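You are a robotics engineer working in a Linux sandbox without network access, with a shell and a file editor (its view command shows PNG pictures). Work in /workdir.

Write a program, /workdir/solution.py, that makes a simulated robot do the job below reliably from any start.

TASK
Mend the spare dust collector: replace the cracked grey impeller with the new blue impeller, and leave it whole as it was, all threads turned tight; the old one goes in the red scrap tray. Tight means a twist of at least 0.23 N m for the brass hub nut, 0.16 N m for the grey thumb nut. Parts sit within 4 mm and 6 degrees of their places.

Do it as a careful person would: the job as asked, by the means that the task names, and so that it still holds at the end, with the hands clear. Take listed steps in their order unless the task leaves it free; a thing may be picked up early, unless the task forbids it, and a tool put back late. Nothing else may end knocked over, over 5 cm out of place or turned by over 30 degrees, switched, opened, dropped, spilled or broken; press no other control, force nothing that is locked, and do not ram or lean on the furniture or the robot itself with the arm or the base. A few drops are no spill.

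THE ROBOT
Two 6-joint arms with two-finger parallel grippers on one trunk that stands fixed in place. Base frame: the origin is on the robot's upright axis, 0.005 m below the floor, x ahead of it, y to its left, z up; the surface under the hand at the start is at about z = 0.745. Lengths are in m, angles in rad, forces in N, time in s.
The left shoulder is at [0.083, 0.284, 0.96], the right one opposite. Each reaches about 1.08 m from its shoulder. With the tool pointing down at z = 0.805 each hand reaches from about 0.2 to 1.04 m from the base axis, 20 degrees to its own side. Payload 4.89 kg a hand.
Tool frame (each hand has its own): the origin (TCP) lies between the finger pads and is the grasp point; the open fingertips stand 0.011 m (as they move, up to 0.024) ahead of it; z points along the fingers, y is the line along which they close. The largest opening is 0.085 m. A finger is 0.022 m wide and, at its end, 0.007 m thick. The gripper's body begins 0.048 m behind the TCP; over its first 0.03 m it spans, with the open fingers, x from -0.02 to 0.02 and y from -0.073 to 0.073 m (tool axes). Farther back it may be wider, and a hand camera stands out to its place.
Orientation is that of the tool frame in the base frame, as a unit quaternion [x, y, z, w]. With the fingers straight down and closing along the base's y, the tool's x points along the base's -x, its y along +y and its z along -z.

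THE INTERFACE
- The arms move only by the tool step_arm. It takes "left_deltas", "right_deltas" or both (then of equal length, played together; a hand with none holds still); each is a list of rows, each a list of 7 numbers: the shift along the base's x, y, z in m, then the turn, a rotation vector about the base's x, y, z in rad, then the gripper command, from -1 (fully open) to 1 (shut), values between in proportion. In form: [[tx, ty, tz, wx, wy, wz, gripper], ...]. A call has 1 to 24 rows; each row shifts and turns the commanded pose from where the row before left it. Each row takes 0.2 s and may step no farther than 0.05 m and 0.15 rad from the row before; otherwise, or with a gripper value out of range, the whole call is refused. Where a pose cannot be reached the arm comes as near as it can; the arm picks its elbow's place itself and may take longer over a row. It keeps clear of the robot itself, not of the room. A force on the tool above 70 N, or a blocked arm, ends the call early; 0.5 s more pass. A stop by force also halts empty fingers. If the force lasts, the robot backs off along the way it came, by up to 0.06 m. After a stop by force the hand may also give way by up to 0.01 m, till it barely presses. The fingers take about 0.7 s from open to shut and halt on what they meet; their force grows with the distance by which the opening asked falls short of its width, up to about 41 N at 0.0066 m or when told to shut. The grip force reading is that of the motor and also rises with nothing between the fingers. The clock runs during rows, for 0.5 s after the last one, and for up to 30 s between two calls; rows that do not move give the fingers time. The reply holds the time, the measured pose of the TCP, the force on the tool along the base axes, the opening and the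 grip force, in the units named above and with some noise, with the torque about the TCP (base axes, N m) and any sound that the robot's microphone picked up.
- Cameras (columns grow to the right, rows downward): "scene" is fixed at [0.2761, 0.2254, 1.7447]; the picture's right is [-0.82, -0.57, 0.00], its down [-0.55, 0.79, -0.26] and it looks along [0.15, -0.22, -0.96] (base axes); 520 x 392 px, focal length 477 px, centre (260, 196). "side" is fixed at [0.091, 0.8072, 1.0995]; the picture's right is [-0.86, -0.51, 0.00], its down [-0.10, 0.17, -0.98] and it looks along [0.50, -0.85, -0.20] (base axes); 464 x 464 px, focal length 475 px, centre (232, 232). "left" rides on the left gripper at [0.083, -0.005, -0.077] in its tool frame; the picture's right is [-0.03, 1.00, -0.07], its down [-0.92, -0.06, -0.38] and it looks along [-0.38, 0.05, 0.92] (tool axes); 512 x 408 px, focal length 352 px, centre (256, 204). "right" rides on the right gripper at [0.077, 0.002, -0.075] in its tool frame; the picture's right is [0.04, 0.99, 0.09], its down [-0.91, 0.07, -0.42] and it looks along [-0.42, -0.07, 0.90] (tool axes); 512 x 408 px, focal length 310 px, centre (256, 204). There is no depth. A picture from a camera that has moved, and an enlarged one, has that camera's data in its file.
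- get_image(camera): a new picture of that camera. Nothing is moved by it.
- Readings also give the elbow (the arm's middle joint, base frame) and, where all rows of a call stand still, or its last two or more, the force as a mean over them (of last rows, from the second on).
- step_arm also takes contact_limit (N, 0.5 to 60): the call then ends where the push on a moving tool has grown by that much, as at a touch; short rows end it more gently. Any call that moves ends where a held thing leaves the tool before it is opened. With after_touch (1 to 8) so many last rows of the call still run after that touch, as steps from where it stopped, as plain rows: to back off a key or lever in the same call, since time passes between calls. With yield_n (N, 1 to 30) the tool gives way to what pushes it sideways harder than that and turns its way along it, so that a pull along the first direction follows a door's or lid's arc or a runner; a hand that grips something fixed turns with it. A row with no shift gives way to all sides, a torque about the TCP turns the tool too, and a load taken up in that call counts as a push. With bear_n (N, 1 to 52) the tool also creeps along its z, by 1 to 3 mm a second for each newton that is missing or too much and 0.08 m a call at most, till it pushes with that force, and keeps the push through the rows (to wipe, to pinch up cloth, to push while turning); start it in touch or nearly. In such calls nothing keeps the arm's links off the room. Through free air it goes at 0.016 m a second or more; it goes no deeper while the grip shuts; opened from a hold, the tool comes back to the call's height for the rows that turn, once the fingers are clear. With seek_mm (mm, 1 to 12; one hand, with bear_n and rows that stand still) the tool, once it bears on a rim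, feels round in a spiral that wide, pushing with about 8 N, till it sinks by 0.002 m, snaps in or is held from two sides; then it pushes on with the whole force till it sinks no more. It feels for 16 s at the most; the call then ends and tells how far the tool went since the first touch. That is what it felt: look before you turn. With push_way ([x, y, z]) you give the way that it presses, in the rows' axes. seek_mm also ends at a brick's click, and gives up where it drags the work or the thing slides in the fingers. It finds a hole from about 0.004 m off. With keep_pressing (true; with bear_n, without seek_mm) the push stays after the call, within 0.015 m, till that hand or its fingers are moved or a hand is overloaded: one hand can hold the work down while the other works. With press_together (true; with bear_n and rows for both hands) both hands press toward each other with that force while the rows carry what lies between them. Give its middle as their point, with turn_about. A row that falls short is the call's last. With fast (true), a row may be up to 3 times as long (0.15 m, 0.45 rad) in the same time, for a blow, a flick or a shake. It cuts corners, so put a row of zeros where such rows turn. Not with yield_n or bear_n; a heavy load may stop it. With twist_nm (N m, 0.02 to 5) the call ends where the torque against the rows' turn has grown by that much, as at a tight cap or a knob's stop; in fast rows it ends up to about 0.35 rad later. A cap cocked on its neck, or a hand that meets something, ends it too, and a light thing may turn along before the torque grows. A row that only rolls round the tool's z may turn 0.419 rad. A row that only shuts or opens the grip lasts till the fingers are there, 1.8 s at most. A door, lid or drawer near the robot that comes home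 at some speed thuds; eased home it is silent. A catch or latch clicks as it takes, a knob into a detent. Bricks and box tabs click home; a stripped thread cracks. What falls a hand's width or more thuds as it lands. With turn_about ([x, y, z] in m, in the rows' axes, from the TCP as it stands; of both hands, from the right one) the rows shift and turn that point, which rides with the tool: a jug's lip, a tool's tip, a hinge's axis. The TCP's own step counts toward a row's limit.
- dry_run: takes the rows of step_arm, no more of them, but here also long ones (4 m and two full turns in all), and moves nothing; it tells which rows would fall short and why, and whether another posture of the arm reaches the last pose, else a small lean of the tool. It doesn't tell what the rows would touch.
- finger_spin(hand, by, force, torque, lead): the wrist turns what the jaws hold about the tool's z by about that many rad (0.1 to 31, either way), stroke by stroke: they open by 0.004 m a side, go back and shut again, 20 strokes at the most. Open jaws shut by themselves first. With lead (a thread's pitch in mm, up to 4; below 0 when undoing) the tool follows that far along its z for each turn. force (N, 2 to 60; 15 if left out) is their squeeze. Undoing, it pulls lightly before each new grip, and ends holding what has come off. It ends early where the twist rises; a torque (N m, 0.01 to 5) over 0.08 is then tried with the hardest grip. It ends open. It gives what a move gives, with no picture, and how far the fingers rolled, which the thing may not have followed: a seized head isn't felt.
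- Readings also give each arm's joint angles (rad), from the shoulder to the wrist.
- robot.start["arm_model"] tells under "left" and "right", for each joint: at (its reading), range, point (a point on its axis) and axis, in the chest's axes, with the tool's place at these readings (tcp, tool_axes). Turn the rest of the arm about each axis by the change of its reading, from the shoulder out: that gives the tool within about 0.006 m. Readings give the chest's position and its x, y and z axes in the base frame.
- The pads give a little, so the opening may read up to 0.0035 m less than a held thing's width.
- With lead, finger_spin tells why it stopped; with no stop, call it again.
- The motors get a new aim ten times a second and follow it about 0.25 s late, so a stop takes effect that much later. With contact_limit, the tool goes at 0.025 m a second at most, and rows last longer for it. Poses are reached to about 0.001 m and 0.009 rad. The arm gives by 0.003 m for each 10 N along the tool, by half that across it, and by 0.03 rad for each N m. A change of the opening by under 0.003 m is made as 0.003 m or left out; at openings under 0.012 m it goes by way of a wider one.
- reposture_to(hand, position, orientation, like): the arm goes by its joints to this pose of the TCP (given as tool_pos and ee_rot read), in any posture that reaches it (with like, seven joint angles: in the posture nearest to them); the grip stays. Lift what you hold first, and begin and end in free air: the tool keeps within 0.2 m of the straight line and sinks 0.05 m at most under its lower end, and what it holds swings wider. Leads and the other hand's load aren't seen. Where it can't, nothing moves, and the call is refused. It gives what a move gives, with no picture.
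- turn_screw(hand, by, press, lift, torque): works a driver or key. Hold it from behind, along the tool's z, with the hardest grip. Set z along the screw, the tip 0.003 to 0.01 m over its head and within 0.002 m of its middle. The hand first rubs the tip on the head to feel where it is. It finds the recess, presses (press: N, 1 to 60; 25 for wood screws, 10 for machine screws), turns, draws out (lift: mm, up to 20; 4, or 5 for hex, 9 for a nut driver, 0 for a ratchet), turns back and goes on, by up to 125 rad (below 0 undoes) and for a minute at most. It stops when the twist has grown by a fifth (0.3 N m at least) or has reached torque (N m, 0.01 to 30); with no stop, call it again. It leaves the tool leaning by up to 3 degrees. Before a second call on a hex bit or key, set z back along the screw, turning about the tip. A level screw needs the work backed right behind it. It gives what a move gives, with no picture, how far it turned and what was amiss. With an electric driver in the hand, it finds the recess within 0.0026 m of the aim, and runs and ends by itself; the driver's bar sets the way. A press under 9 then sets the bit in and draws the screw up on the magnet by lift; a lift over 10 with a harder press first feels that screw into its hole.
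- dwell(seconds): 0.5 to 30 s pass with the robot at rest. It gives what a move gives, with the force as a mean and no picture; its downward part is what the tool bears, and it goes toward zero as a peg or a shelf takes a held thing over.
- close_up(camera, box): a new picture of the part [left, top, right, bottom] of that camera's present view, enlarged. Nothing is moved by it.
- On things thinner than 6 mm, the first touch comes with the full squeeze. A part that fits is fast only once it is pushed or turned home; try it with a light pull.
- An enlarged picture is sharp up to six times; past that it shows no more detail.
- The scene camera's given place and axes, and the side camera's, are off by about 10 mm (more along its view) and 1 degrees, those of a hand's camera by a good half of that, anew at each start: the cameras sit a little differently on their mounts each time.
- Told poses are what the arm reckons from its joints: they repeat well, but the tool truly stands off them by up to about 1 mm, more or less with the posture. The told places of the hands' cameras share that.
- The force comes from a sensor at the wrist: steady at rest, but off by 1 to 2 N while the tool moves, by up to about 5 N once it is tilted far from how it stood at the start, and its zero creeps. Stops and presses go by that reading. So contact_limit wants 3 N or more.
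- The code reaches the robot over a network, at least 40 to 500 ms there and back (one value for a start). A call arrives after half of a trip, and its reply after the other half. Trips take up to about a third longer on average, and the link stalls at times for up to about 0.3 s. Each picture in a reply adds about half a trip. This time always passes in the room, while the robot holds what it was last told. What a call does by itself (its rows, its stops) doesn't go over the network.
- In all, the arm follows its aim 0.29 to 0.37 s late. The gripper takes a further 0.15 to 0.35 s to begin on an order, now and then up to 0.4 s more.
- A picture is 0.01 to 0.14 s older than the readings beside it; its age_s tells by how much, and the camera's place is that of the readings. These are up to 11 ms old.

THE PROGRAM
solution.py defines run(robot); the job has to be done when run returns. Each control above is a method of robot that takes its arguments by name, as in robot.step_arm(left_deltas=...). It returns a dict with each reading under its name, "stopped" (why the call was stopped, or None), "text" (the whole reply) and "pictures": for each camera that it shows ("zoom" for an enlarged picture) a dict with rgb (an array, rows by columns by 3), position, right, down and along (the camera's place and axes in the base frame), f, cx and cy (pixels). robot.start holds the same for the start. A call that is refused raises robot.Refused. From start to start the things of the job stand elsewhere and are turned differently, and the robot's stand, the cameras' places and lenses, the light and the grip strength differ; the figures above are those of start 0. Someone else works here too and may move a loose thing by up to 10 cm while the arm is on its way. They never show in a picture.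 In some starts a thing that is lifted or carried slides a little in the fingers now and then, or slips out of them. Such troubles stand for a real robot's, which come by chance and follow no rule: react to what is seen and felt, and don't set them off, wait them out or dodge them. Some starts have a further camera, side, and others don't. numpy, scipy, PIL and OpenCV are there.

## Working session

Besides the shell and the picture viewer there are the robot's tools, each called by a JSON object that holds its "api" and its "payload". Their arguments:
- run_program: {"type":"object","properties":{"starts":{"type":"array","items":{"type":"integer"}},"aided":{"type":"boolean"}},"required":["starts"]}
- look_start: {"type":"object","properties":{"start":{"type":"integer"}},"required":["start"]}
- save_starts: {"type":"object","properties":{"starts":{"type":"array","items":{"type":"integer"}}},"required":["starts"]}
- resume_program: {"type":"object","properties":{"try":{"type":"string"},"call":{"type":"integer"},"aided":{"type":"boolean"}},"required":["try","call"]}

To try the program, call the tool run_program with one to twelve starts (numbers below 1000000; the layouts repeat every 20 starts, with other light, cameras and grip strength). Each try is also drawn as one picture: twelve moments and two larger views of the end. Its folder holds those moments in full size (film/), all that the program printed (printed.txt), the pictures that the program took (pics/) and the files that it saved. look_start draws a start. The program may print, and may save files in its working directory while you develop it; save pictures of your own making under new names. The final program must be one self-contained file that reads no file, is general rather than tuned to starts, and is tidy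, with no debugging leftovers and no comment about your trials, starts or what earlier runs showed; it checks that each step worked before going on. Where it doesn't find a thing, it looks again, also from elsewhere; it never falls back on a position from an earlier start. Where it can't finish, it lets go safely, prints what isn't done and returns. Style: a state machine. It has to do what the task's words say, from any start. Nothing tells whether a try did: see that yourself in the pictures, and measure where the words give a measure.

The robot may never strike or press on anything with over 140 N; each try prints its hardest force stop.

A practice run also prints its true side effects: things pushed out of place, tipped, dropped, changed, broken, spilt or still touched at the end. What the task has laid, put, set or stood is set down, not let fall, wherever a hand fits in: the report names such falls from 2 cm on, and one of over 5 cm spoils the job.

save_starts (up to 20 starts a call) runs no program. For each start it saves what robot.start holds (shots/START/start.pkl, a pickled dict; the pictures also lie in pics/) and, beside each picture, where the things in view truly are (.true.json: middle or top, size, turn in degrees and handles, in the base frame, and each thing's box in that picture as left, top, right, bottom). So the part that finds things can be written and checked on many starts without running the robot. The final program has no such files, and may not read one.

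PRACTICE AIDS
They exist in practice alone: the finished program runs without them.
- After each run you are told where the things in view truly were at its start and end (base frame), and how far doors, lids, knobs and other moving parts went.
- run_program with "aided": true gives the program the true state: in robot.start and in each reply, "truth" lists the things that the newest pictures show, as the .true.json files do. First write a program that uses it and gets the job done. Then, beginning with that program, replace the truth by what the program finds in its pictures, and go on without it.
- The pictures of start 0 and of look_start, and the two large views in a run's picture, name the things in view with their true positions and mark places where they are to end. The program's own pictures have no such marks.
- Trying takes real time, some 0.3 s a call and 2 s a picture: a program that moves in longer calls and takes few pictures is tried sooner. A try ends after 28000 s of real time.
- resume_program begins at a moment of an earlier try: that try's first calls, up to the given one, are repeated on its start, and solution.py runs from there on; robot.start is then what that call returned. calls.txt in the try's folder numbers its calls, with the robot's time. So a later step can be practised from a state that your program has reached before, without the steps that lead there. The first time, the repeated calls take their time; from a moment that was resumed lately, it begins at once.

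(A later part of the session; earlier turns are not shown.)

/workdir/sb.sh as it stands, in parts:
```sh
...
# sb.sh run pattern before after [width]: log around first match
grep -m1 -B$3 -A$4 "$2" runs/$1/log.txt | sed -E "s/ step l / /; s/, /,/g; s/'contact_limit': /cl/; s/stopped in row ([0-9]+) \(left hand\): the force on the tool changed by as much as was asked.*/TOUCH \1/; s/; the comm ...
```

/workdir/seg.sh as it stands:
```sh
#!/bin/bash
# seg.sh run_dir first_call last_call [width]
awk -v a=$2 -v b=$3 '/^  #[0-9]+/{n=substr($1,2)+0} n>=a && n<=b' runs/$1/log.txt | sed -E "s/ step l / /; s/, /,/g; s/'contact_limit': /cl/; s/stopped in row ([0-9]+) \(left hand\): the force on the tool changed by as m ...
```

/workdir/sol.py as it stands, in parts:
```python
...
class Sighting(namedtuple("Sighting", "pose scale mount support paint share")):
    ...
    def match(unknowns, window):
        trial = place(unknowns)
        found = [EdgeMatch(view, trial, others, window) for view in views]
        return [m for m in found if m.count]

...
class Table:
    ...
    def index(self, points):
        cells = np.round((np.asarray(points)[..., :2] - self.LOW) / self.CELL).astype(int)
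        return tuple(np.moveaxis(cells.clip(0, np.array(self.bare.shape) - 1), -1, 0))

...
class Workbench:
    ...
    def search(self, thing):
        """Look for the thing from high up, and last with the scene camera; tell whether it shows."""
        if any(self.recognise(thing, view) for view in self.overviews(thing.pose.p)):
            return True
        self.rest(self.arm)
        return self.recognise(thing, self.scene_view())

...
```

{"api": "run_program", "payload": {"starts": [110,112,113,114,116,117,118,119,121,122,123,125], "aided": true}}

```text
start 110: the program ran to its end; ended at 1168 s after 651 calls; force stops 0; side effects: none; picture: runs/016_start110/film.png
truly, at the start (base frame, m): spare dust collector case middle [0.517, 0.214, 0.802], turned -143.0 degrees; blue impeller middle [0.348, -0.059, 0.76], turned -166.0 degrees; fan guard middle [0.517, 0.214, 0.822], turned -143.0 degrees; pleated filter cassette middle [0.517, 0.214, 0.833], turned -143.0 degrees; padded grille middle [0.517, 0.214, 0.844], turned -143.0 degrees; grey thumb nut middle [0.576, 0.259, 0.851], turned -143.0 degrees; grey thumb nut middle [0.457, 0.169, 0.851], turned -143.0 degrees; red scrap tray top [0.56, -0.147, 0.754], turned 43.0 degrees; hand gel pump bottle middle [0.553, 0.475, 0.852], turned -97.0 degrees; bag of cotton pads middle [0.632, 0.622, 0.849], turned -102.0 degrees; red scrap tray middle [0.56, -0.147, 0.765], turned -137.0 degrees; dusting brush middle [0.74, 0.528, 0.81], turned 141.0 degrees; leaflet middle [0.758, 0.181, 0.882], turned -95.0 degrees
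truly, at the end (base frame, m): spare dust collector case middle [0.515, 0.215, 0.802], turned -143.0 degrees; blue impeller middle [0.514, 0.217, 0.783], turned 144.0 degrees; fan guard middle [0.516, 0.216, 0.822], turned -143.0 degrees; pleated filter cassette middle [0.515, 0.215, 0.833], turned -143.0 degrees; padded grille middle [0.515, 0.216, 0.844], turned -143.0 degrees; grey thumb nut middle [0.575, 0.26, 0.851], turned 134.0 degrees; grey thumb nut middle [0.456, 0.171, 0.851], turned 8.0 degrees; cracked grey impeller middle [0.558, -0.147, 0.764], turned -102.0 degrees; red scrap tray top [0.56, -0.147, 0.754], turned 43.0 degrees; hand gel pump bottle middle [0.553, 0.475, 0.852], turned -97.0 degrees
The dust collector is mended.

start 112: the program ran to its end; ended at 1239 s after 667 calls; force stops 0; side effects: none; picture: runs/016_start112/film.png
truly, at the start (base frame, m): spare dust collector case middle [0.538, 0.224, 0.795], turned -90.0 degrees; blue impeller middle [0.424, 0.043, 0.753], turned 107.0 degrees; fan guard middle [0.538, 0.224, 0.815], turned -90.0 degrees; pleated filter cassette middle [0.538, 0.224, 0.825], turned -90.0 degrees; padded grille middle [0.538, 0.224, 0.836], turned -90.0 degrees; grey thumb nut middle [0.538, 0.297, 0.843], turned -90.0 degrees; grey thumb nut middle [0.537, 0.15, 0.843], turned -90.0 degrees; red scrap tray top [0.387, -0.156, 0.747], turned 94.0 degrees; polish remover bottle middle [0.701, 0.512, 0.811], turned 164.0 degrees; leaflet middle [0.805, 0.111, 0.87], turned -103.0 degrees; red scrap tray middle [0.387, -0.156, 0.758], turned -86.0 degrees
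truly, at the end (base frame, m): spare dust collector case middle [0.535, 0.225, 0.795], turned -91.0 degrees; blue impeller middle [0.537, 0.227, 0.776], turned 52.0 degrees; fan guard middle [0.536, 0.225, 0.815], turned -91.0 degrees; pleated filter cassette middle [0.535, 0.225, 0.825], turned -91.0 degrees; padded grille middle [0.536, 0.226, 0.836], turned -91.0 degrees; grey thumb nut middle [0.536, 0.298, 0.843], turned -58.0 degrees; grey thumb nut middle [0.534, 0.152, 0.843], turned -37.0 degrees; cracked grey impeller middle [0.387, -0.159, 0.757], turned -69.0 degrees; red scrap tray top [0.387, -0.156, 0.747], turned 94.0 degrees
The dust collector is mended.

start 113: the program ran to its end; ended at 1457 s after 745 calls; force stops 0; side effects: none; picture: runs/016_start113/film.png
truly, at the start (base frame, m): spare dust collector case middle [0.546, 0.069, 0.802], turned -70.0 degrees; blue impeller middle [0.366, 0.079, 0.758], turned -170.0 degrees; fan guard middle [0.546, 0.069, 0.823], turned -70.0 degrees; pleated filter cassette middle [0.546, 0.069, 0.834], turned -70.0 degrees; padded grille middle [0.546, 0.069, 0.846], turned -70.0 degrees; grey thumb nut middle [0.52, 0.141, 0.853], turned -70.0 degrees; grey thumb nut middle [0.572, -0.004, 0.853], turned -70.0 degrees; red scrap tray top [0.493, -0.142, 0.751], turned 99.0 degrees; polish remover bottle middle [0.581, 0.276, 0.816], turned -72.0 degrees; red scrap tray middle [0.493, -0.142, 0.762], turned -81.0 degrees; leaflet middle [0.795, 0.136, 0.88], turned -83.0 degrees
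truly, at the end (base frame, m): spare dust collector case middle [0.544, 0.07, 0.802], turned -70.0 degrees; blue impeller middle [0.542, 0.072, 0.782], turned 145.0 degrees; fan guard middle [0.545, 0.07, 0.823], turned -70.0 degrees; pleated filter cassette middle [0.544, 0.069, 0.834], turned -70.0 degrees; padded grille middle [0.544, 0.07, 0.846], turned -70.0 degrees; grey thumb nut middle [0.518, 0.142, 0.853], turned 162.0 degrees; grey thumb nut middle [0.57, -0.003, 0.853], turned 179.0 degrees; cracked grey impeller middle [0.494, -0.142, 0.762], turned -63.0 degrees; red scrap tray top [0.493, -0.142, 0.751], turned 99.0 degrees
Setback: the filter is no longer where it was
The dust collector is mended.

start 114: the program ran to its end; ended at 1182 s after 685 calls; force stops 0; side effects: none; picture: runs/016_start114/film.png
truly, at the start (base frame, m): spare dust collector case middle [0.547, 0.186, 0.791], turned -108.0 degrees; blue impeller middle [0.421, 0.019, 0.75], turned 178.0 degrees; fan guard middle [0.547, 0.186, 0.81], turned -108.0 degrees; pleated filter cassette middle [0.547, 0.186, 0.821], turned -108.0 degrees; padded grille middle [0.547, 0.186, 0.832], turned -108.0 degrees; grey thumb nut middle [0.57, 0.255, 0.839], turned -108.0 degrees; grey thumb nut middle [0.524, 0.118, 0.839], turned -108.0 degrees; red scrap tray top [0.471, -0.161, 0.743], turned 61.0 degrees; red scrap tray middle [0.471, -0.161, 0.753], turned -119.0 degrees; leaflet middle [0.832, 0.11, 0.882], turned -88.0 degrees; dusting brush middle [0.83, 0.463, 0.8], turned 76.0 degrees; polish remover bottle middle [0.722, -0.375, 0.808], turned -122.0 degrees
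truly, at the end (base frame, m): spare dust collector case middle [0.549, 0.185, 0.791], turned -107.0 degrees; blue impeller middle [0.546, 0.185, 0.772], turned -179.0 degrees; fan guard middle [0.549, 0.185, 0.81], turned -107.0 degrees; pleated filter cassette middle [0.549, 0.185, 0.821], turned -107.0 degrees; padded grille middle [0.549, 0.185, 0.832], turned -107.0 degrees; grey thumb nut middle [0.57, 0.254, 0.839], turned 76.0 degrees; grey thumb nut middle [0.528, 0.116, 0.839], turned 90.0 degrees; cracked grey impeller middle [0.471, -0.162, 0.753], turned -83.0 degrees; red scrap tray top [0.471, -0.161, 0.743], turned 61.0 degrees
The dust collector is mended.

start 116: the program ran to its end; ended at 1316 s after 656 calls; force stops 0; side effects: none; picture: runs/016_start116/film.png
truly, at the start (base frame, m): spare dust collector case middle [0.542, 0.013, 0.792], turned -82.0 degrees; blue impeller middle [0.358, -0.132, 0.748], turned -111.0 degrees; fan guard middle [0.542, 0.013, 0.813], turned -82.0 degrees; pleated filter cassette middle [0.542, 0.013, 0.824], turned -82.0 degrees; padded grille middle [0.542, 0.013, 0.836], turned -82.0 degrees; grey thumb nut middle [0.531, 0.09, 0.843], turned -82.0 degrees; grey thumb nut middle [0.552, -0.064, 0.843], turned -82.0 degrees; red scrap tray top [0.551, -0.28, 0.741], turned 97.0 degrees; red scrap tray middle [0.551, -0.28, 0.751], turned -83.0 degrees; leaflet middle [0.797, -0.138, 0.88], turned -89.0 degrees; bag of cotton pads middle [0.843, 0.284, 0.837], turned -85.0 degrees
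truly, at the end (base frame, m): spare dust collector case middle [0.541, 0.014, 0.792], turned -83.0 degrees; blue impeller middle [0.541, 0.011, 0.772], turned -83.0 degrees; fan guard middle [0.541, 0.014, 0.813], turned -83.0 degrees; pleated filter cassette middle [0.541, 0.015, 0.824], turned -83.0 degrees; padded grille middle [0.541, 0.014, 0.836], turned -83.0 degrees; grey thumb nut middle [0.531, 0.09, 0.843], turned 80.0 degrees; grey thumb nut middle [0.55, -0.063, 0.843], turned -155.0 degrees; cracked grey impeller middle [0.554, -0.283, 0.752], turned -65.0 degrees; red scrap tray top [0.551, -0.28, 0.741], turned 97.0 degrees
The dust collector is mended.

start 117: the program ran to its end; ended at 1236 s after 649 calls; force stops 0; side effects: none; picture: runs/016_start117/film.png
truly, at the start (base frame, m): spare dust collector case middle [0.476, 0.141, 0.786], turned -62.0 degrees; blue impeller middle [0.408, -0.091, 0.742], turned -137.0 degrees; fan guard middle [0.476, 0.141, 0.807], turned -62.0 degrees; pleated filter cassette middle [0.476, 0.141, 0.818], turned -62.0 degrees; padded grille middle [0.476, 0.141, 0.83], turned -62.0 degrees; grey thumb nut middle [0.44, 0.209, 0.837], turned -62.0 degrees; grey thumb nut middle [0.512, 0.073, 0.837], turned -62.0 degrees; red scrap tray top [0.665, -0.184, 0.735], turned 86.0 degrees; bag of cotton pads middle [0.505, 0.495, 0.831], turned 50.0 degrees; leaflet middle [0.744, 0.19, 0.865], turned -81.0 degrees; red scrap tray middle [0.665, -0.184, 0.745], turned -94.0 degrees
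truly, at the end (base frame, m): spare dust collector case middle [0.474, 0.144, 0.786], turned -62.0 degrees; blue impeller middle [0.473, 0.142, 0.766], turned -135.0 degrees; fan guard middle [0.476, 0.144, 0.807], turned -62.0 degrees; pleated filter cassette middle [0.475, 0.144, 0.818], turned -62.0 degrees; padded grille middle [0.475, 0.145, 0.83], turned -62.0 degrees; grey thumb nut middle [0.438, 0.212, 0.837], turned 11.0 degrees; grey thumb nut middle [0.51, 0.076, 0.837], turned 23.0 degrees; cracked grey impeller middle [0.666, -0.185, 0.746], turned -58.0 degrees; red scrap tray top [0.665, -0.184, 0.735], turned 86.0 degrees; bag of cotton pads middle [0.505, 0.495, 0.831], turned 50.0 degrees
The dust collector is mended.

start 118: the program ran to its end; ended at 1317 s after 670 calls; force stops 0; side effects: none; picture: runs/016_start118/film.png
truly, at the start (base frame, m): spare dust collector case middle [0.423, 0.149, 0.788], turned -59.0 degrees; blue impeller middle [0.382, -0.114, 0.744], turned 84.0 degrees; fan guard middle [0.423, 0.149, 0.809], turned -59.0 degrees; pleated filter cassette middle [0.423, 0.149, 0.82], turned -59.0 degrees; padded grille middle [0.423, 0.149, 0.832], turned -59.0 degrees; grey thumb nut middle [0.383, 0.214, 0.839], turned -59.0 degrees; grey thumb nut middle [0.463, 0.083, 0.839], turned -59.0 degrees; red scrap tray top [0.57, -0.147, 0.737], turned 107.0 degrees; dusting brush middle [0.565, 0.3, 0.794], turned 57.0 degrees; red scrap tray middle [0.57, -0.147, 0.748], turned -73.0 degrees; leaflet middle [0.81, 0.162, 0.875], turned -82.0 degrees
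truly, at the end (base frame, m): spare dust collector case middle [0.422, 0.148, 0.788], turned -59.0 degrees; blue impeller middle [0.423, 0.151, 0.768], turned 85.0 degrees; fan guard middle [0.423, 0.149, 0.809], turned -59.0 degrees; pleated filter cassette middle [0.423, 0.15, 0.82], turned -58.0 degrees; padded grille middle [0.424, 0.148, 0.832], turned -59.0 degrees; grey thumb nut middle [0.382, 0.214, 0.839], turned 41.0 degrees; grey thumb nut middle [0.462, 0.083, 0.839], turned 59.0 degrees; cracked grey impeller middle [0.572, -0.15, 0.748], turned -56.0 degrees; red scrap tray top [0.57, -0.147, 0.737], turned 107.0 degrees
The dust collector is mended.

start 119: the program ran to its end; ended at 1402 s after 779 calls; force stops 0; side effects: none; picture: runs/016_start119/film.png
truly, at the start (base frame, m): spare dust collector case middle [0.466, 0.298, 0.801], turned -93.0 degrees; blue impeller middle [0.328, -0.006, 0.757], turned 37.0 degrees; fan guard middle [0.466, 0.298, 0.822], turned -93.0 degrees; pleated filter cassette middle [0.466, 0.298, 0.833], turned -93.0 degrees; padded grille middle [0.466, 0.298, 0.845], turned -93.0 degrees; grey thumb nut middle [0.47, 0.376, 0.852], turned -93.0 degrees; grey thumb nut middle [0.461, 0.221, 0.852], turned -93.0 degrees; red scrap tray top [0.531, -0.086, 0.75], turned 100.0 degrees; red scrap tray middle [0.531, -0.086, 0.76], turned -80.0 degrees; leaflet middle [0.729, 0.342, 0.888], turned -86.0 degrees
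truly, at the end (base frame, m): spare dust collector case middle [0.463, 0.302, 0.801], turned -93.0 degrees; blue impeller middle [0.465, 0.304, 0.78], turned 51.0 degrees; fan guard middle [0.463, 0.303, 0.822], turned -93.0 degrees; pleated filter cassette middle [0.462, 0.304, 0.833], turned -93.0 degrees; padded grille middle [0.463, 0.303, 0.845], turned -93.0 degrees; grey thumb nut middle [0.467, 0.379, 0.852], turned 164.0 degrees; grey thumb nut middle [0.459, 0.224, 0.852], turned -179.0 degrees; cracked grey impeller middle [0.532, -0.087, 0.761], turned -63.0 degrees; red scrap tray top [0.531, -0.086, 0.75], turned 100.0 degrees
Setback: the blue impeller is no longer where it was
Setback: the left arm was stopped: stopped in row 3 (left hand): the held thing left the tool; the commanded p
The dust collector is mended.

start 121: the program ran to its end; ended at 1190 s after 701 calls; force stops 0; side effects: none; picture: runs/016_start121/film.png
truly, at the start (base frame, m): spare dust collector case middle [0.436, 0.116, 0.799], turned -94.0 degrees; blue impeller middle [0.46, -0.198, 0.757], turned -105.0 degrees; fan guard middle [0.436, 0.116, 0.82], turned -94.0 degrees; pleated filter cassette middle [0.436, 0.116, 0.831], turned -94.0 degrees; padded grille middle [0.436, 0.116, 0.842], turned -94.0 degrees; grey thumb nut middle [0.442, 0.191, 0.849], turned -94.0 degrees; grey thumb nut middle [0.431, 0.041, 0.849], turned -94.0 degrees; red scrap tray top [0.62, -0.216, 0.75], turned 90.0 degrees; red scrap tray middle [0.62, -0.216, 0.762], turned -90.0 degrees; polish remover bottle middle [0.855, -0.193, 0.814], turned 66.0 degrees; leaflet middle [0.752, 0.139, 0.883], turned -74.0 degrees
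truly, at the end (base frame, m): spare dust collector case middle [0.436, 0.116, 0.799], turned -94.0 degrees; blue impeller middle [0.436, 0.113, 0.78], turned -95.0 degrees; fan guard middle [0.437, 0.116, 0.82], turned -94.0 degrees; pleated filter cassette middle [0.437, 0.116, 0.831], turned -94.0 degrees; padded grille middle [0.437, 0.116, 0.843], turned -94.0 degrees; grey thumb nut middle [0.442, 0.191, 0.851], turned 47.0 degrees; grey thumb nut middle [0.431, 0.041, 0.849], turned 8.0 degrees; cracked grey impeller middle [0.622, -0.218, 0.761], turned -55.0 degrees; red scrap tray top [0.621, -0.216, 0.75], turned 90.0 degrees
Setback: the fan guard is no longer where it was
The dust collector is mended.

start 122: the program ran to its end; ended at 1399 s after 690 calls; force stops 0; side effects: none; picture: runs/016_start122/film.png
truly, at the start (base frame, m): spare dust collector case middle [0.518, 0.125, 0.785], turned -99.0 degrees; blue impeller middle [0.493, -0.042, 0.743], turned 65.0 degrees; fan guard middle [0.518, 0.125, 0.805], turned -99.0 degrees; pleated filter cassette middle [0.518, 0.125, 0.816], turned -99.0 degrees; padded grille middle [0.518, 0.125, 0.827], turned -99.0 degrees; grey thumb nut middle [0.53, 0.198, 0.834], turned -99.0 degrees; grey thumb nut middle [0.506, 0.052, 0.834], turned -99.0 degrees; red scrap tray top [0.603, -0.236, 0.737], turned 72.0 degrees; red scrap tray middle [0.603, -0.236, 0.747], turned -108.0 degrees; leaflet middle [0.787, 0.178, 0.87], turned -93.0 degrees; small spray bottle middle [0.663, 0.571, 0.845], turned -168.0 degrees
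truly, at the end (base frame, m): spare dust collector case middle [0.519, 0.128, 0.785], turned -100.0 degrees; blue impeller middle [0.522, 0.13, 0.766], turned 44.0 degrees; fan guard middle [0.519, 0.128, 0.805], turned -100.0 degrees; pleated filter cassette middle [0.519, 0.128, 0.816], turned -100.0 degrees; padded grille middle [0.519, 0.129, 0.827], turned -100.0 degrees; grey thumb nut middle [0.532, 0.201, 0.834], turned 16.0 degrees; grey thumb nut middle [0.506, 0.055, 0.834], turned 35.0 degrees; cracked grey impeller middle [0.604, -0.237, 0.747], turned -73.0 degrees; red scrap tray top [0.604, -0.237, 0.737], turned 72.0 degrees
The dust collector is mended.

start 123: the program ran to its end; ended at 1305 s after 686 calls; force stops 0; side effects: none; picture: runs/016_start123/film.png
truly, at the start (base frame, m): spare dust collector case middle [0.477, 0.14, 0.79], turned -131.0 degrees; blue impeller middle [0.367, -0.085, 0.748], turned -42.0 degrees; fan guard middle [0.477, 0.14, 0.81], turned -131.0 degrees; pleated filter cassette middle [0.477, 0.14, 0.82], turned -131.0 degrees; padded grille middle [0.477, 0.14, 0.832], turned -131.0 degrees; grey thumb nut middle [0.525, 0.196, 0.838], turned -131.0 degrees; grey thumb nut middle [0.429, 0.085, 0.838], turned -131.0 degrees; red scrap tray top [0.54, -0.189, 0.742], turned 94.0 degrees; bag of cotton pads middle [0.566, 0.427, 0.838], turned 168.0 degrees; red scrap tray middle [0.54, -0.189, 0.754], turned -86.0 degrees; dusting brush middle [0.799, 0.404, 0.798], turned -46.0 degrees; leaflet middle [0.759, 0.069, 0.874], turned -89.0 degrees
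truly, at the end (base frame, m): spare dust collector case middle [0.478, 0.142, 0.79], turned -132.0 degrees; blue impeller middle [0.479, 0.139, 0.771], turned -61.0 degrees; fan guard middle [0.478, 0.142, 0.81], turned -132.0 degrees; pleated filter cassette middle [0.479, 0.143, 0.82], turned -132.0 degrees; padded grille middle [0.479, 0.142, 0.832], turned -132.0 degrees; grey thumb nut middle [0.527, 0.196, 0.838], turned -120.0 degrees; grey thumb nut middle [0.429, 0.088, 0.838], turned -167.0 degrees; cracked grey impeller middle [0.538, -0.19, 0.752], turned -140.0 degrees; red scrap tray top [0.54, -0.189, 0.742], turned 94.0 degrees; polish remover bottle middle [0.477, -0.474, 0.806], turned -23.0 degrees
Setback: the fingers did not close on the hub nut
The dust collector is mended.

start 125: the program ran to its end; ended at 1264 s after 654 calls; force stops 1, the hardest at 70 N; side effects: none; picture: runs/016_start125/film.png
truly, at the start (base frame, m): spare dust collector case middle [0.437, 0.123, 0.786], turned -66.0 degrees; blue impeller middle [0.347, -0.1, 0.742], turned 5.0 degrees; fan guard middle [0.437, 0.123, 0.806], turned -66.0 degrees; pleated filter cassette middle [0.437, 0.123, 0.818], turned -66.0 degrees; padded grille middle [0.437, 0.123, 0.829], turned -66.0 degrees; grey thumb nut middle [0.406, 0.193, 0.837], turned -66.0 degrees; grey thumb nut middle [0.468, 0.052, 0.837], turned -66.0 degrees; red scrap tray top [0.497, -0.24, 0.735], turned 91.0 degrees; hand gel pump bottle middle [0.473, 0.473, 0.833], turned -1.0 degrees; red scrap tray middle [0.497, -0.24, 0.747], turned -89.0 degrees; dusting brush middle [0.744, -0.309, 0.791], turned -13.0 degrees; leaflet middle [0.699, 0.132, 0.874], turned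 -88.0 degrees
truly, at the end (base frame, m): spare dust collector case middle [0.434, 0.125, 0.786], turned -68.0 degrees; blue impeller middle [0.437, 0.124, 0.765], turned 4.0 degrees; fan guard middle [0.434, 0.125, 0.806], turned -67.0 degrees; pleated filter cassette middle [0.434, 0.125, 0.818], turned -67.0 degrees; padded grille middle [0.433, 0.124, 0.829], turned -68.0 degrees; grey thumb nut middle [0.404, 0.196, 0.837], turned -104.0 degrees; grey thumb nut middle [0.463, 0.054, 0.837], turned -88.0 degrees; cracked grey impeller middle [0.498, -0.242, 0.746], turned -72.0 degrees; red scrap tray top [0.497, -0.24, 0.735], turned 91.0 degrees; hand gel pump bottle middle [0.473, 0.473, 0.833], turned -1.0 degrees
The dust collector is mended.
```

```bash
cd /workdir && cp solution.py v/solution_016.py
grep -h TIGHT runs/016_start121/log.txt; awk '/STATE line_up fit first thumb/{p=1} p' runs/016_start121/log.txt | sed -E "s/ step l / /; s/, /,/g; s/'contact_limit': /cl/; s/stopped in row ([0-9]+).*/STOP \1/; s/ sc [0-9.]+//; s/ +/ /g; s/(first|grey) thumb nut/nut/; s/spare dust collector //" | grep -v "n1 d\[0.0,0.0,0.0\] w0.00" | cut -c1-150
```

```text
TIGHT hub nut True 28 38 45 36 28
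TIGHT second thumb nut False 10 7 8 9 12 9 11 13 14 14 16 16 21 22 21 22 24 25
TIGHT second thumb nut True 32 30 28 30 28
TIGHT first thumb nut True 11 10 14 16 20 23 24 28 27 28 28
STATE line_up fit nut t=1062 call=621 cpu=46
 #622 1063 n3 d[0.0,0.0,125.3] w0.00 [0.4979,-0.0708,0.9054] y-3.7 t0.3 F [-0.6,0.2,0.4] T [-0.05,-0.08,-0.01] g 0.0227 61.3 
 #623 1065 n6 d[-55.1,261.9,0.0] w-0.01 [0.4428,0.1917,0.9048] y-4.4 t0.3 F [-0.3,0.0,0.8] T [0.0,-0.05,-0.01] g 0.0227 62.1 
 #624 1066 n2 d[0.0,0.0,0.0] w0.00 [0.4433,0.1913,0.905] y-4.4 t0.3 F [-0.2,0.0,0.6] T [-0.01,-0.04,0.0] g 0.0227 62.0 
 #625 pic left
 T nut [0.444,0.191,0.884] -86.0 0 [0.877,0.89]
 fit nut #625 dof4 [0.4436 0.1914 0.8774] yaw -4.4 tilt 0.2 sup 0.93 paint 1.00 share 0.70 moved [-0. 0.1 -0.7]
 fit nut #625 dof4 [0.4436 0.1914 0.8773] yaw -4.4 tilt 0.2 sup 0.93 paint 1.00 share 0.70 moved [0. 0.1 2.2]
 fit nut #625 dof4 [0.4436 0.1914 0.8773] yaw -4.4 tilt 0.2 sup 0.93 paint 1.00 share 0.70 moved [0. 0.1 5.2]
 fit nut #625 dof4 [0.4436 0.1912 0.8663] yaw -4.4 tilt 0.2 sup 0.41 paint 0.94 share 0.81 moved [-0. -0.1 -2.8]
 fit grille #625 dof3 [0.4376 0.1165 0.8226] yaw -93.9 tilt 0.0 sup 0.97 paint 1.00 share 0.40 moved [0. 0. 0.]
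STATE insert fit nut t=1066 call=625 cpu=46
 #626 1068 n5 d[-0.3,0.2,-19.8] w0.00 {cl5} [0.4421,0.1911,0.8855] y-4.4 t0.3 F [0.0,0.3,1.1] T [-0.07,0.01,0.01] g 0.0227 62.1 
 #627 1069 n1 d[0.0,0.0,0.0] w-0.00 [0.4421,0.1911,0.8856] y-4.4 t0.3 F [0.4,0.2,0.6] T [-0.04,0.06,0.01] g 0.0227 62.0 
 #628 1070 n1 d[0.8,0.3,-0.5] w0.00 [0.4433,0.1911,0.8845] y-3.8 t0.3 F [-0.3,0.3,1.1] T [-0.06,-0.04,0.01] g 0.0227 61.9 
 #629 1071 n1 d[-0.1,0.3,0.3] w-0.00 [0.4433,0.192,0.8853] y-3.9 t0.2 F [-0.4,0.2,0.6] T [-0.06,-0.07,0.01] g 0.0227 61.8 
 #630 1072 n8 d[0.0,0.0,-17.0] w0.00 {cl3.0} [0.4435,0.1919,0.8806] y-3.9 t0.2 F [0.2,0.1,1.0] T [-0.04,0.03,0.01] g 0.0227 61.7 STOP 5
 #631 1075 n13 d[0.0,0.0,-2.2] w0.00 [0.4439,0.1919,0.8805] y-3.9 t0.3 F [-0.4,-1.2,6.0] T [-0.06,-0.03,0.0] g 0.0227 61.5 
 #632 1076 n1 d[0.4,0.0,2.1] w0.00 [0.4439,0.1919,0.8805] y-3.9 t0.2 F [-0.2,-0.2,1.0] T [0.01,-0.05,0.0] g 0.0227 61.8 
 #633 1077 n6 d[0.0,0.0,-12.2] w0.00 {cl3.0} [0.4439,0.1919,0.8805] y-3.9 t0.2 F [-0.3,0.0,1.2] T [-0.05,-0.06,0.0] g 0.0227 61.6 STOP 3
 #634 pic left
 T nut [0.444,0.192,0.859] -85.0 0 [0.853,0.866]
 fit nut #634 dof4 [0.4442 0.1919 0.8524] yaw -3.9 tilt 0.2 sup 0.98 paint 1.00 share 0.69 moved [-0. 0.1 -0.5]
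 fit nut #634 dof4 [0.4442 0.1919 0.8524] yaw -3.9 tilt 0.2 sup 0.96 paint 1.00 share 0.69 moved [-0. 0.1 2.5]
 fit nut #634 dof4 [0.4442 0.1919 0.8524] yaw -3.9 tilt 0.2 sup 0.97 paint 1.00 share 0.69 moved [0. 0.1 5.5]
 fit nut #634 dof4 [0.4441 0.1919 0.8418] yaw -3.9 tilt 0.2 sup 0.38 paint 0.93 share 0.73 moved [-0. 0.1 -2. ]
 #635 1078 n1 d[0.0,0.0,4.9] w0.00 [0.444,0.192,0.8859] y-3.9 t0.2 F [-0.3,0.0,0.5] T [-0.01,-0.06,-0.02] g 0.0227 61.8 
 #636 1079 n1 d[-0.7,-0.4,0.0] w-0.00 [0.4434,0.1919,0.8858] y-4.2 t0.5 F [0.0,0.5,0.1] T [-0.09,0.0,-0.01] g 0.0227 61.4 
 #637 1080 n1 d[-0.1,-0.3,-0.3] w0.00 [0.4433,0.1918,0.8848] y-4.2 t0.5 F [-0.6,0.4,0.6] T [-0.09,-0.07,0.0] g 0.0227 61.8 
 #638 1082 n7 d[0.0,0.0,-16.1] w0.00 {cl3.0} [0.4431,0.1918,0.8806] y-4.2 t0.3 F [-0.1,0.7,1.0] T [-0.1,-0.01,0.0] g 0.0227 61.5 STOP 5
 #639 1085 n13 d[0.0,0.0,-2.2] w0.00 [0.4422,0.1912,0.8793] y-4.4 t0.3 F [-3.4,-1.2,3.5] T [-0.14,0.08,0.0] g 0.0227 61.8 
 #640 1086 n1 d[-0.9,-0.6,0.9] w0.00 [0.4422,0.1912,0.8793] y-4.2 t0.2 F [-0.6,0.3,0.7] T [-0.07,-0.04,0.01] g 0.0227 61.6 
 #641 1087 n5 d[0.0,0.0,-10.6] w0.00 {cl3.0} [0.4421,0.1912,0.8792] y-4.2 t0.1 F [-0.1,-0.1,0.3] T [-0.07,-0.01,0.01] g 0.0227 61.2 STOP 3
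STATE screw_down fit nut t=1087 call=641 cpu=46
 #642 1088 n1 d[0.0,0.0,-2.0] w0.00 [0.4421,0.1912,0.8792] y-4.2 t0.1 F [-1.5,0.6,5.4] T [-0.04,0.01,0.01] g 0.0227 61.6 
 #643 1090 n8 d[0.0,0.0,-0.5] w-3.06 {'twist_nm': 0.15} [0.442,0.1912,0.8757] y-179.2 t0.2 F [0.0,-0.3,-2.5] T [0.08,-0.04,0.0] g 0.0227 62.0 
 #645 1096 n15 d[0.0,0.0,-0.3] w5.80 [0.442,0.1913,0.8768] y153.1 t0.3 F [-0.6,0.2,0.8] T [-0.05,-0.08,0.0] g 0.0336 0.0 
 #647 1098 n1 d[0.0,0.0,-2.0] w0.00 [0.4419,0.1912,0.8768] y153.0 t0.3 F [-2.0,0.6,6.3] T [-0.08,-0.04,0.01] g 0.0227 62.2 
 #648 1102 n15 d[0.0,0.0,-0.9] w-5.80 {'twist_nm': 0.15} [0.4423,0.1912,0.8758] y-179.4 t0.2 F [-2.7,0.4,8.7] T [-0.04,-0.05,0.01] g 0.0227 62.0 
 #650 1107 n15 d[0.0,0.0,2.0] w5.80 [0.4422,0.1912,0.8746] y153.0 t0.1 F [-0.3,0.1,0.5] T [-0.03,-0.05,-0.03] g 0.0336 0.2 
 #651 1108 n1 d[-0.1,0.0,0.6] w-0.00 [0.4422,0.1912,0.8747] y152.8 t0.0 F [-0.3,-0.1,0.7] T [0.01,-0.05,-0.02] g 0.0336 0.0 
 #653 1110 n1 d[0.0,0.0,-2.0] w0.00 [0.4419,0.1909,0.8756] y152.8 t0.1 F [-2.5,0.6,8.8] T [-0.03,-0.02,-0.01] g 0.0232 61.6 
 #654 1114 n15 d[0.0,0.0,-0.9] w-5.80 {'twist_nm': 0.15} [0.4421,0.191,0.8746] y-179.7 t0.0 F [-2.1,0.3,9.2] T [-0.02,0.04,0.01] g 0.0232 61.9 
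 #656 1119 n15 d[0.0,0.0,2.0] w5.80 [0.4419,0.1912,0.8732] y153.0 t0.0 F [-0.3,0.3,0.9] T [-0.05,-0.04,0.0] g 0.0344 0.0 
 #657 1120 n1 d[0.1,0.0,0.9] w-0.00 [0.4419,0.1911,0.8743] y152.8 t0.0 F [-0.3,0.2,0.4] T [-0.04,-0.04,-0.01] g 0.0344 0.1 
 #659 1123 n1 d[0.0,0.0,-2.0] w0.00 [0.4419,0.1912,0.8745] y152.8 t0.5 F [-1.4,0.8,5.6] T [-0.04,-0.01,0.0] g 0.0232 61.5 
 #660 1126 n15 d[0.0,0.0,-0.9] w-5.80 {'twist_nm': 0.15} [0.4418,0.1912,0.8734] y-179.5 t0.2 F [-1.7,1.1,9.3] T [-0.05,0.04,0.0] g 0.0232 61.8 
 #662 1132 n15 d[0.0,0.0,2.0] w5.80 [0.442,0.1913,0.8717] y152.9 t0.1 F [-0.3,0.2,0.8] T [-0.05,-0.05,-0.01] g 0.0336 0.0 
 #663 1133 n1 d[0.1,-0.1,1.3] w-0.00 [0.4418,0.1913,0.8727] y152.8 t0.1 F [-0.5,0.3,0.7] T [-0.06,-0.07,-0.03] g 0.0336 0.1 
 #665 1135 n1 d[0.0,0.0,-2.0] w0.00 [0.4419,0.1912,0.8727] y152.8 t0.2 F [-2.0,1.0,5.9] T [-0.15,-0.02,-0.03] g 0.0227 61.5 
 #666 1139 n15 d[0.0,0.0,-0.9] w-5.80 {'twist_nm': 0.15} [0.442,0.1914,0.872] y-179.5 t0.2 F [-1.7,0.3,6.7] T [-0.04,-0.03,-0.01] g 0.0227 61.5 
 #668 1144 n15 d[0.0,0.0,2.0] w5.80 [0.4422,0.1912,0.8711] y152.9 t0.3 F [-0.4,0.0,1.0] T [-0.02,-0.05,0.0] g 0.0336 0.1 
 #669 1145 n1 d[-0.1,0.0,1.1] w-0.00 [0.4419,0.191,0.8721] y152.7 t0.3 F [-0.8,0.1,0.7] T [-0.02,-0.11,-0.02] g 0.0336 0.2 
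 #671 1148 n1 d[0.0,0.0,-2.0] w0.00 [0.4419,0.1911,0.8721] y152.7 t0.4 F [-1.9,1.0,5.9] T [-0.09,-0.05,-0.02] g 0.0227 61.6 
 #672 1152 n24 d[0.0,0.0,-0.5] w-2.96 {'twist_nm': 0.1} [0.4416,0.1909,0.8718] y21.2 t0.3 F [-0.3,0.2,1.5] T [-0.04,-0.05,-0.12] g 0.0227 61.9 STOP 20
STATE tighten fit nut t=1152 call=672 cpu=46
 #674 1156 n4 d[0.0,0.0,-1.2] w1.50 [0.4417,0.191,0.8709] y107.5 t0.4 F [-0.3,0.2,1.0] T [-0.07,-0.04,0.0] g 0.0336 0.1 
 #676 1158 n1 d[0.0,0.0,-5.0] w0.00 [0.4417,0.1912,0.871] y107.5 t0.1 F [-3.4,1.6,14.5] T [-0.04,0.04,0.01] g 0.0227 61.6 
 #677 1159 n1 d[0.0,0.0,-0.1] w-0.06 [0.4417,0.1911,0.871] y104.0 t0.1 F [-3.8,1.3,13.9] T [-0.02,-0.2,0.11] g 0.0227 61.5 
 #678 1160 n1 d[0.0,0.0,-0.1] w-0.06 [0.4417,0.1911,0.871] y100.9 t0.3 F [-4.3,1.7,17.0] T [-0.02,-0.01,0.1] g 0.0227 61.8 
 #679 1160 n1 d[0.0,0.0,-0.1] w-0.06 [0.4418,0.1911,0.8709] y97.2 t0.2 F [-4.4,1.1,18.1] T [0.06,0.07,0.14] g 0.0227 61.9 
 #680 1161 n1 d[0.0,0.0,-0.1] w-0.06 [0.4417,0.1911,0.8709] y93.8 t0.3 F [-3.8,1.1,16.7] T [0.02,0.04,0.16] g 0.0227 62.0 
 #681 1162 n1 d[0.0,0.0,-0.1] w-0.06 [0.4418,0.1911,0.8709] y90.2 t0.3 F [-4.4,1.5,17.4] T [-0.03,0.03,0.2] g 0.0227 61.3 
 #682 1163 n1 d[0.0,0.0,-0.1] w-0.06 [0.4418,0.1911,0.8709] y86.9 t0.3 F [-3.6,1.0,16.6] T [0.03,0.09,0.23] g 0.0227 62.0 
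 #683 1164 n1 d[0.0,0.0,-0.1] w-0.06 [0.4418,0.1911,0.8709] y84.0 t0.4 F [-2.4,0.5,15.3] T [0.04,0.14,0.24] g 0.0227 61.6 
 #684 1165 n1 d[0.0,0.0,-0.1] w-0.06 [0.4418,0.1912,0.8708] y80.3 t0.1 F [-3.5,1.6,17.4] T [0.03,0.17,0.29] g 0.0232 62.0 
 #685 1166 n1 d[0.0,0.0,-0.1] w-0.06 [0.4418,0.1912,0.8707] y77.0 t0.2 F [-3.8,1.5,16.9] T [0.01,0.08,0.27] g 0.0232 61.6 
 #686 1167 n1 d[0.0,0.0,-0.1] w-0.06 [0.4418,0.1911,0.8706] y73.5 t0.0 F [-4.6,1.9,17.9] T [-0.02,0.02,0.28] g 0.0232 61.8 
 #687 1168 n1 d[0.0,0.0,-0.1] w-0.06 [0.4418,0.1908,0.8702] y70.0 t0.0 F [-4.9,2.2,18.0] T [-0.02,-0.03,0.29] g 0.0232 61.5 
 #688 1169 n1 d[0.0,0.0,6.7] w0.00 [0.4418,0.1908,0.8702] y69.6 t0.0 F [-0.2,0.1,-2.3] T [-0.08,-0.11,0.08] g 0.0232 61.0 
TIGHT nut True 11 10 14 16 20 23 24 28 27 28 28
STATE inspect fit nut t=1172 call=689 cpu=46
 #690 1173 n1 d[0.0,0.0,30.7] w0.00 [0.4417,0.1909,0.9021] y69.5 t0.0 F [-0.2,0.3,0.6] T [-0.07,-0.03,-0.01] g 0.0336 0.0 
 #691 1174 n4 d[0.0,0.0,0.0] w-1.28 [0.442,0.1908,0.9021] y-4.4 t0.4 F [-0.6,0.1,0.5] T [-0.05,-0.08,-0.02] g 0.0336 0.0 
 #692 1175 n1 d[1.8,0.6,43.6] w0.00 [0.443,0.192,0.9455] y-4.2 t0.2 F [-0.6,0.2,0.3] T [-0.05,-0.09,-0.01] g 0.0336 0.0 
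 #693 1176 n2 d[0.0,0.0,0.0] w0.00 [0.4431,0.1918,0.9452] y-4.2 t0.2 F [-0.5,0.3,0.6] T [-0.08,-0.08,-0.01] g 0.0336 0.1 
 #694 pic left
 T fan guard [0.437,0.116,0.82] -94.0 0 [0.814,0.826]
 T nut [0.442,0.191,0.851] 47.0 0 [0.844,0.857]
 T nut [0.431,0.041,0.849] 8.0 0 [0.843,0.856]
 fit grille #694 dof3 [0.4379 0.1166 0.8226] yaw -94.3 tilt 0.0 sup 0.96 paint 1.00 share 0.69 moved [0.3 0.1 0. ]
 fit nut #694 dof3 [0.4421 0.1911 0.8433] yaw -94.4 tilt 0.0 sup 0.82 paint 1.00 share 1.00 moved [-2.1 -0.4 0. ]
STATE inspect scrap cracked impeller t=1176 call=694 cpu=46
 #696 1180 n4 d[0.0,0.0,0.0] w1.62 [0.4432,0.1918,0.9451] y88.5 t0.0 F [-0.2,0.5,0.7] T [-0.09,-0.02,-0.01] g 0.0435 0.0 
 #697 1182 n10 d[177.6,-407.2,-40.4] w-0.46 [0.6209,-0.2152,0.905] y62.3 t0.2 F [-0.2,0.3,0.7] T [-0.07,-0.03,-0.01] g 0.0435 0.0 
 #698 1183 n2 d[0.0,0.0,0.0] w0.00 [0.6209,-0.2149,0.9054] y62.3 t0.2 F [-0.6,0.6,0.7] T [-0.1,-0.09,-0.01] g 0.0435 0.0 
 #699 pic left
 fit cracked impeller #699 dof3 [ 0.6208 -0.2155 0.7502] yaw -54.7 tilt 0.0 sup 0.84 paint 1.00 share 1.00 moved [-0.2 0.1 0. ]
STATE retreat t=1183 call=699 cpu=46
 #700 1185 n5 d[0.0,0.0,221.1] w0.00 [0.6205,-0.2146,1.0747] y62.3 t0.3 F [-0.1,0.2,0.7] T [-0.04,-0.02,-0.01] g 0.0435 0.1 left hand out of reach,app
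 #701 1190 n22 d[-300.5,894.6,51.5] w-1.09 [0.3192,0.6804,1.1251] y0.1 t0.2 F [-0.2,0.0,0.4] T [-0.02,-0.04,-0.01] g 0.0435 0.1 
The dust collector is mended.
```

```bash
cd /workdir && grep -n "stopped" runs/016_start125/log.txt | grep -v "as much as was asked\|torque grew" | cut -c1-420; grep -h "T grey thumb\|T padded\|T pleated" runs/016_start121/log.txt | (head -4; tail -8) | cut -c7-
```

```text
695:  #483 949 step l n2 d[0.0, 0.0, 6.0] w0.00 {'contact_limit': 7} [0.3405, 0.2883, 0.7768] y-66.6 t0.2 F [-0.2, -1.7, 6.4] T [0.42, 0.61, 0.1] g 0.0297 88.6 stops so far: 1, the hardest at 70 N | stopped in row 1 (left hand): the force on the tool passed its limit at 70 N (the readings are from after the stop); the commanded pose is now the measured one
T pleated filter cassette [0.436, 0.116, 0.831] -94.0 0 [0.822, 0.84]
T padded grille [0.436, 0.116, 0.842] -94.0 0 [0.822, 0.862]
T grey thumb nut [0.442, 0.191, 0.849] -94.0 0 [0.843, 0.856]
T grey thumb nut [0.431, 0.041, 0.849] -94.0 0 [0.843, 0.856]
```

```bash
cd /workdir && cat > turns.py <<'EOF'
import re,glob,sys,numpy as np
for f in sorted(glob.glob('runs/%s/log.txt'%sys.argv[1])):
    st=''; tot={}; yaw=0
    for l in open(f):
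        if l.startswith('STATE'): st=l[6:l.index(' t=')]
        m=re.match(r'  #\d+ \d+ step \w n(\d+) d\[.*?\] w(\S+) .* y(\S+) t.* g (\S+) (\S+) ?(.*)',l)
        if m:
            w,y,gf=float(m[2]),np.radians(float(m[3])),float(m[5]); k=re.search(r'stopped in row (\d+)',m[6])
            if k: w*=(int(k[1])-1)/int(m[1])
            d=w+((y-yaw-w+np.pi)%(2*np.pi)-np.pi); yaw=y
            if gf>20 and st.startswith(('screw_down','tighten')): n=st.split()[2]; tot[n]=tot.get(n,0)-d/2/np.pi
    print(f[14:-8],'/'.join('%.1f'%v for v in tot.values()),end='  ')
EOF
python3 turns.py '01[456]_start*'; echo; awk '/STATE insert fit filter/{p=1} /STATE pick_up fit second/{p=0} p' runs/016_start121/log.txt | awk '/^STATE/{q=($2!="pick_up" && $2!="line_up")} q' | sed -E "s/ step l / /; s/, /,/g; s/'contact_limit': /cl/; s/stopped in row ([0-9]+).*/STOP \1/; s/ sc [0-9.]+//; s/ +/ /g; s/spare dust collector //" | grep -v "n[12] d\[0.0,0.0,0.0\] w-\?0.00" | cut -c1-140
```

```text
85 5.2/5.2/5.2  88 7.3/7.4/7.4  90 5.3/5.4/5.4  91 5.8/5.8/5.8  92 5.9/6.0/5.9  93 5.4/5.4/5.4  94 6.4/6.4/6.5  95   96 5.3/5.3/5.3  97 5.9/5.9/5.9  98 5.8/5.9/5.9  99 7.0/7.0/7.0  100 6.0/6.0/6.1  101 5.8  102 6.7  103 5.9/6.0/6.0  104 6.7/6.7/6.7  105   106 5.7/5.8/5.8  107 7.2/7.2/7.2  108 7.3/7.4/6.1  109 5.3/5.4/5.3  111 5.7/5.8/5.8  115 5.9/6.0/6.0  110 5.4/5.7/5.4  112 5.9/5.9/5.9  113 5.4/5.4/5.4  114 6.5/6.5/6.5  116 5.3/5.3/5.6  117 5.9/5.9/5.9  118 5.8/5.9/5.8  119 7.0/7.0/7.2  121 5.8/5.8/4.6  122 6.6/6.6/6.6  123 6.0/6.0/6.0  125 5.2/5.2/5.2  
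STATE insert fit filter t=834 call=467 cpu=44
 #468 836 n10 d[-0.1,0.5,-42.8] w-0.00 {cl5} [0.437,0.1163,0.8621] y-4.0 t0.3 F [-0.4,0.2,0.7] T [-0.04,-0.05,0.01] g 0.0096 62.2 
 #470 839 n8 d[0.0,0.0,-16.8] w0.00 {cl3.0} [0.4372,0.1163,0.8543] y-4.0 t0.2 F [-0.4,-0.1,1.0] T [-0.01,-0.06,0.01] g 0.0096 61.7 STOP 6
STATE inspect fit filter t=840 call=471 cpu=44
 #472 842 n4 d[-0.2,0.2,120.3] w0.00 [0.4364,0.1165,0.9756] y-4.0 t0.2 F [-0.5,0.4,0.3] T [-0.07,-0.09,-0.01] g 0.0144 0.0 
 #473 pic left
 T pleated filter cassette [0.437,0.116,0.831] -94.0 0 [0.822,0.84]
 fit fan guard #473 dof3 [0.4369 0.1157 0.8138] yaw -93.5 tilt 0.0 sup 0.99 paint 1.00 share 0.46 moved [ 0.3 -0.1 0. ]
 fit filter #473 dof3 [0.4375 0.1163 0.8224] yaw -93.9 tilt 0.0 sup 1.00 paint 1.00 share 0.93 moved [ 0.2 -0.2 0. ]
STATE inspect fit grille t=842 call=473 cpu=44
 #475 845 n3 d[0.0,0.0,0.0] w0.99 [0.4365,0.1165,0.9752] y52.9 t0.1 F [-0.2,0.5,0.6] T [-0.08,-0.04,0.0] g 0.0504 0.1 
 #476 847 n6 d[-49.3,227.2,-62.4] w0.58 [0.387,0.3441,0.9124] y85.9 t0.3 F [-0.3,0.0,0.6] T [0.0,-0.07,0.0] g 0.0504 0.1 
 #478 pic left
 fit grille #478 dof3 [0.441 0.3399 0.7462] yaw -93.8 tilt 0.0 sup 0.98 paint 1.00 share 0.97 moved [ 0.3 -0.2 0. ]
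STATE insert fit grille t=864 call=489 cpu=45
 #490 866 n6 d[-95.8,55.0,-41.6] w0.79 [0.3831,0.1217,0.9269] y85.4 t0.5 F [0.5,-0.2,-3.0] T [0.03,0.2,0.0] g 0.0288 61.6 
 #491 867 n1 d[0.0,0.0,-10.5] w0.00 [0.3833,0.1218,0.9174] y85.2 t0.5 F [0.3,0.4,-2.9] T [-0.08,0.15,0.01] g 0.0288 61.9 
 #492 869 n4 d[0.0,0.0,-13.9] w0.00 {cl5} [0.3831,0.122,0.9032] y85.2 t0.5 F [0.1,0.7,-2.5] T [-0.1,0.14,-0.02] g 0.0288 61.7 
 #494 870 n1 d[0.7,-0.9,0.1] w0.00 [0.3839,0.1209,0.9032] y85.7 t0.6 F [-0.3,0.5,-3.0] T [-0.09,0.1,0.0] g 0.0288 62.0 
 #495 874 n19 d[0.0,0.0,-43.6] w0.00 {cl3.0} [0.3833,0.1206,0.8693] y85.7 t0.6 F [-0.7,0.5,-1.1] T [-0.03,0.1,-0.01] g 0.0288 61.8 STOP 17
STATE inspect fit grille t=876 call=496 cpu=45
 #497 877 n4 d[-0.2,-0.8,120.0] w0.01 [0.3839,0.1197,0.9896] y86.2 t0.2 F [0.0,0.2,0.2] T [-0.04,-0.02,-0.01] g 0.0504 0.0 
 #498 pic left
 T padded grille [0.437,0.116,0.843] -94.0 0 [0.822,0.864]
 fit grille #498 dof3 [0.4373 0.1166 0.8233] yaw -94.2 tilt 0.3 sup 0.98 paint 1.00 share 0.92 moved [ 1.1 -0. 0. ]
 fit grille #498 dof3 [0.4375 0.1165 0.8226] yaw -94.2 tilt 0.0 sup 0.85 paint 1.00 share 0.93 moved [ 0.2 -0.1 0. ]
STATE inspect fit second thumb nut t=877 call=498 cpu=45
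 #500 880 n4 d[0.0,0.0,0.0] w-1.46 [0.3839,0.1196,0.9896] y2.5 t0.2 F [-0.2,0.5,0.0] T [-0.09,-0.05,-0.01] g 0.0344 0.0 
 #501 882 n6 d[186.5,-169.3,-87.5] w-0.11 [0.5703,-0.0497,0.9018] y-3.6 t0.3 F [-0.4,0.2,0.9] T [-0.08,-0.07,-0.01] g 0.0344 0.1 
 #502 885 n12 d[0.0,0.0,-53.3] w0.00 {cl5} [0.5701,-0.0494,0.8492] y-4.1 t0.3 F [-0.2,-0.1,1.2] T [-0.01,-0.03,-0.01] g 0.0344 0.1 
 #503 pic left
 fit second thumb nut #503 dof3 [ 0.5696 -0.0494 0.7462] yaw -3.8 tilt 0.0 sup 0.82 paint 1.00 share 1.00 moved [0. 0. 0.]
```

```bash
cd /workdir && ./seg.sh 016_start125 478 485 175 | grep -v "^      T"
```

```text
  #478 942 n12 d[-0.0,-0.2,-52.5] w0.00 {cl5} [0.3408,0.2882,0.827] y-66.6 t0.1 F [-0.9,-0.4,0.6] T [0.06,-0.13,-0.03] g 0.0504 0.1 
  #479 pic left
    fit grille #479 dof3 [0.3904 0.3099 0.7306] yaw -66.4 tilt 0.0 sc 1.054 sup 0.96 paint 1.00 share 0.60 moved [-0.2  0.2  0. ]
  #480 944 n7 d[-0.2,0.1,-27.4] w0.00 {cl5} [0.3402,0.2884,0.7995] y-66.6 t0.1 F [-0.4,0.3,0.1] T [-0.04,-0.06,-0.02] g 0.0504 0.1 
  #481 946 n6 d[0.0,0.0,-22.6] w-0.00 {cl3.0} [0.3407,0.2884,0.7768] y-66.6 t0.1 F [-0.4,0.1,0.7] T [0.0,-0.05,-0.02] g 0.0504 0.0 
  #482 948 n1 d[0.0,0.0,0.0] w0.00  [0.3405,0.2882,0.7769] y-66.6 t0.3 F [-5.7,-2.1,14.7] T [0.59,0.42,0.15] g 0.0297 88.7 
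  #483 949 n2 d[0.0,0.0,6.0] w0.00 {cl7} [0.3405,0.2883,0.7768] y-66.6 t0.2 F [-0.2,-1.7,6.4] T [0.42,0.61,0.1] g 0.0297 88.6 stops so far: 1,the hardest at 70 N | stopped in 
  #484 950 n2 d[0.0,-0.2,6.3] w0.00 {cl10} [0.3399,0.2885,0.7829] y-66.6 t0.4 F [0.0,-0.1,-2.3] T [-0.02,0.09,-0.04] g 0.0297 88.7 stops so far: 1,the hardest at 70 N
STATE line_up fit grille t=950 call=484 cpu=46
  #485 952 n3 d[0.0,0.0,118.8] w0.00  [0.3397,0.2881,0.9024] y-66.5 t0.1 F [-0.1,-0.5,-2.5] T [0.05,0.08,-0.04] g 0.0297 89.0 stops so far: 1,the hardest at 70 N
```

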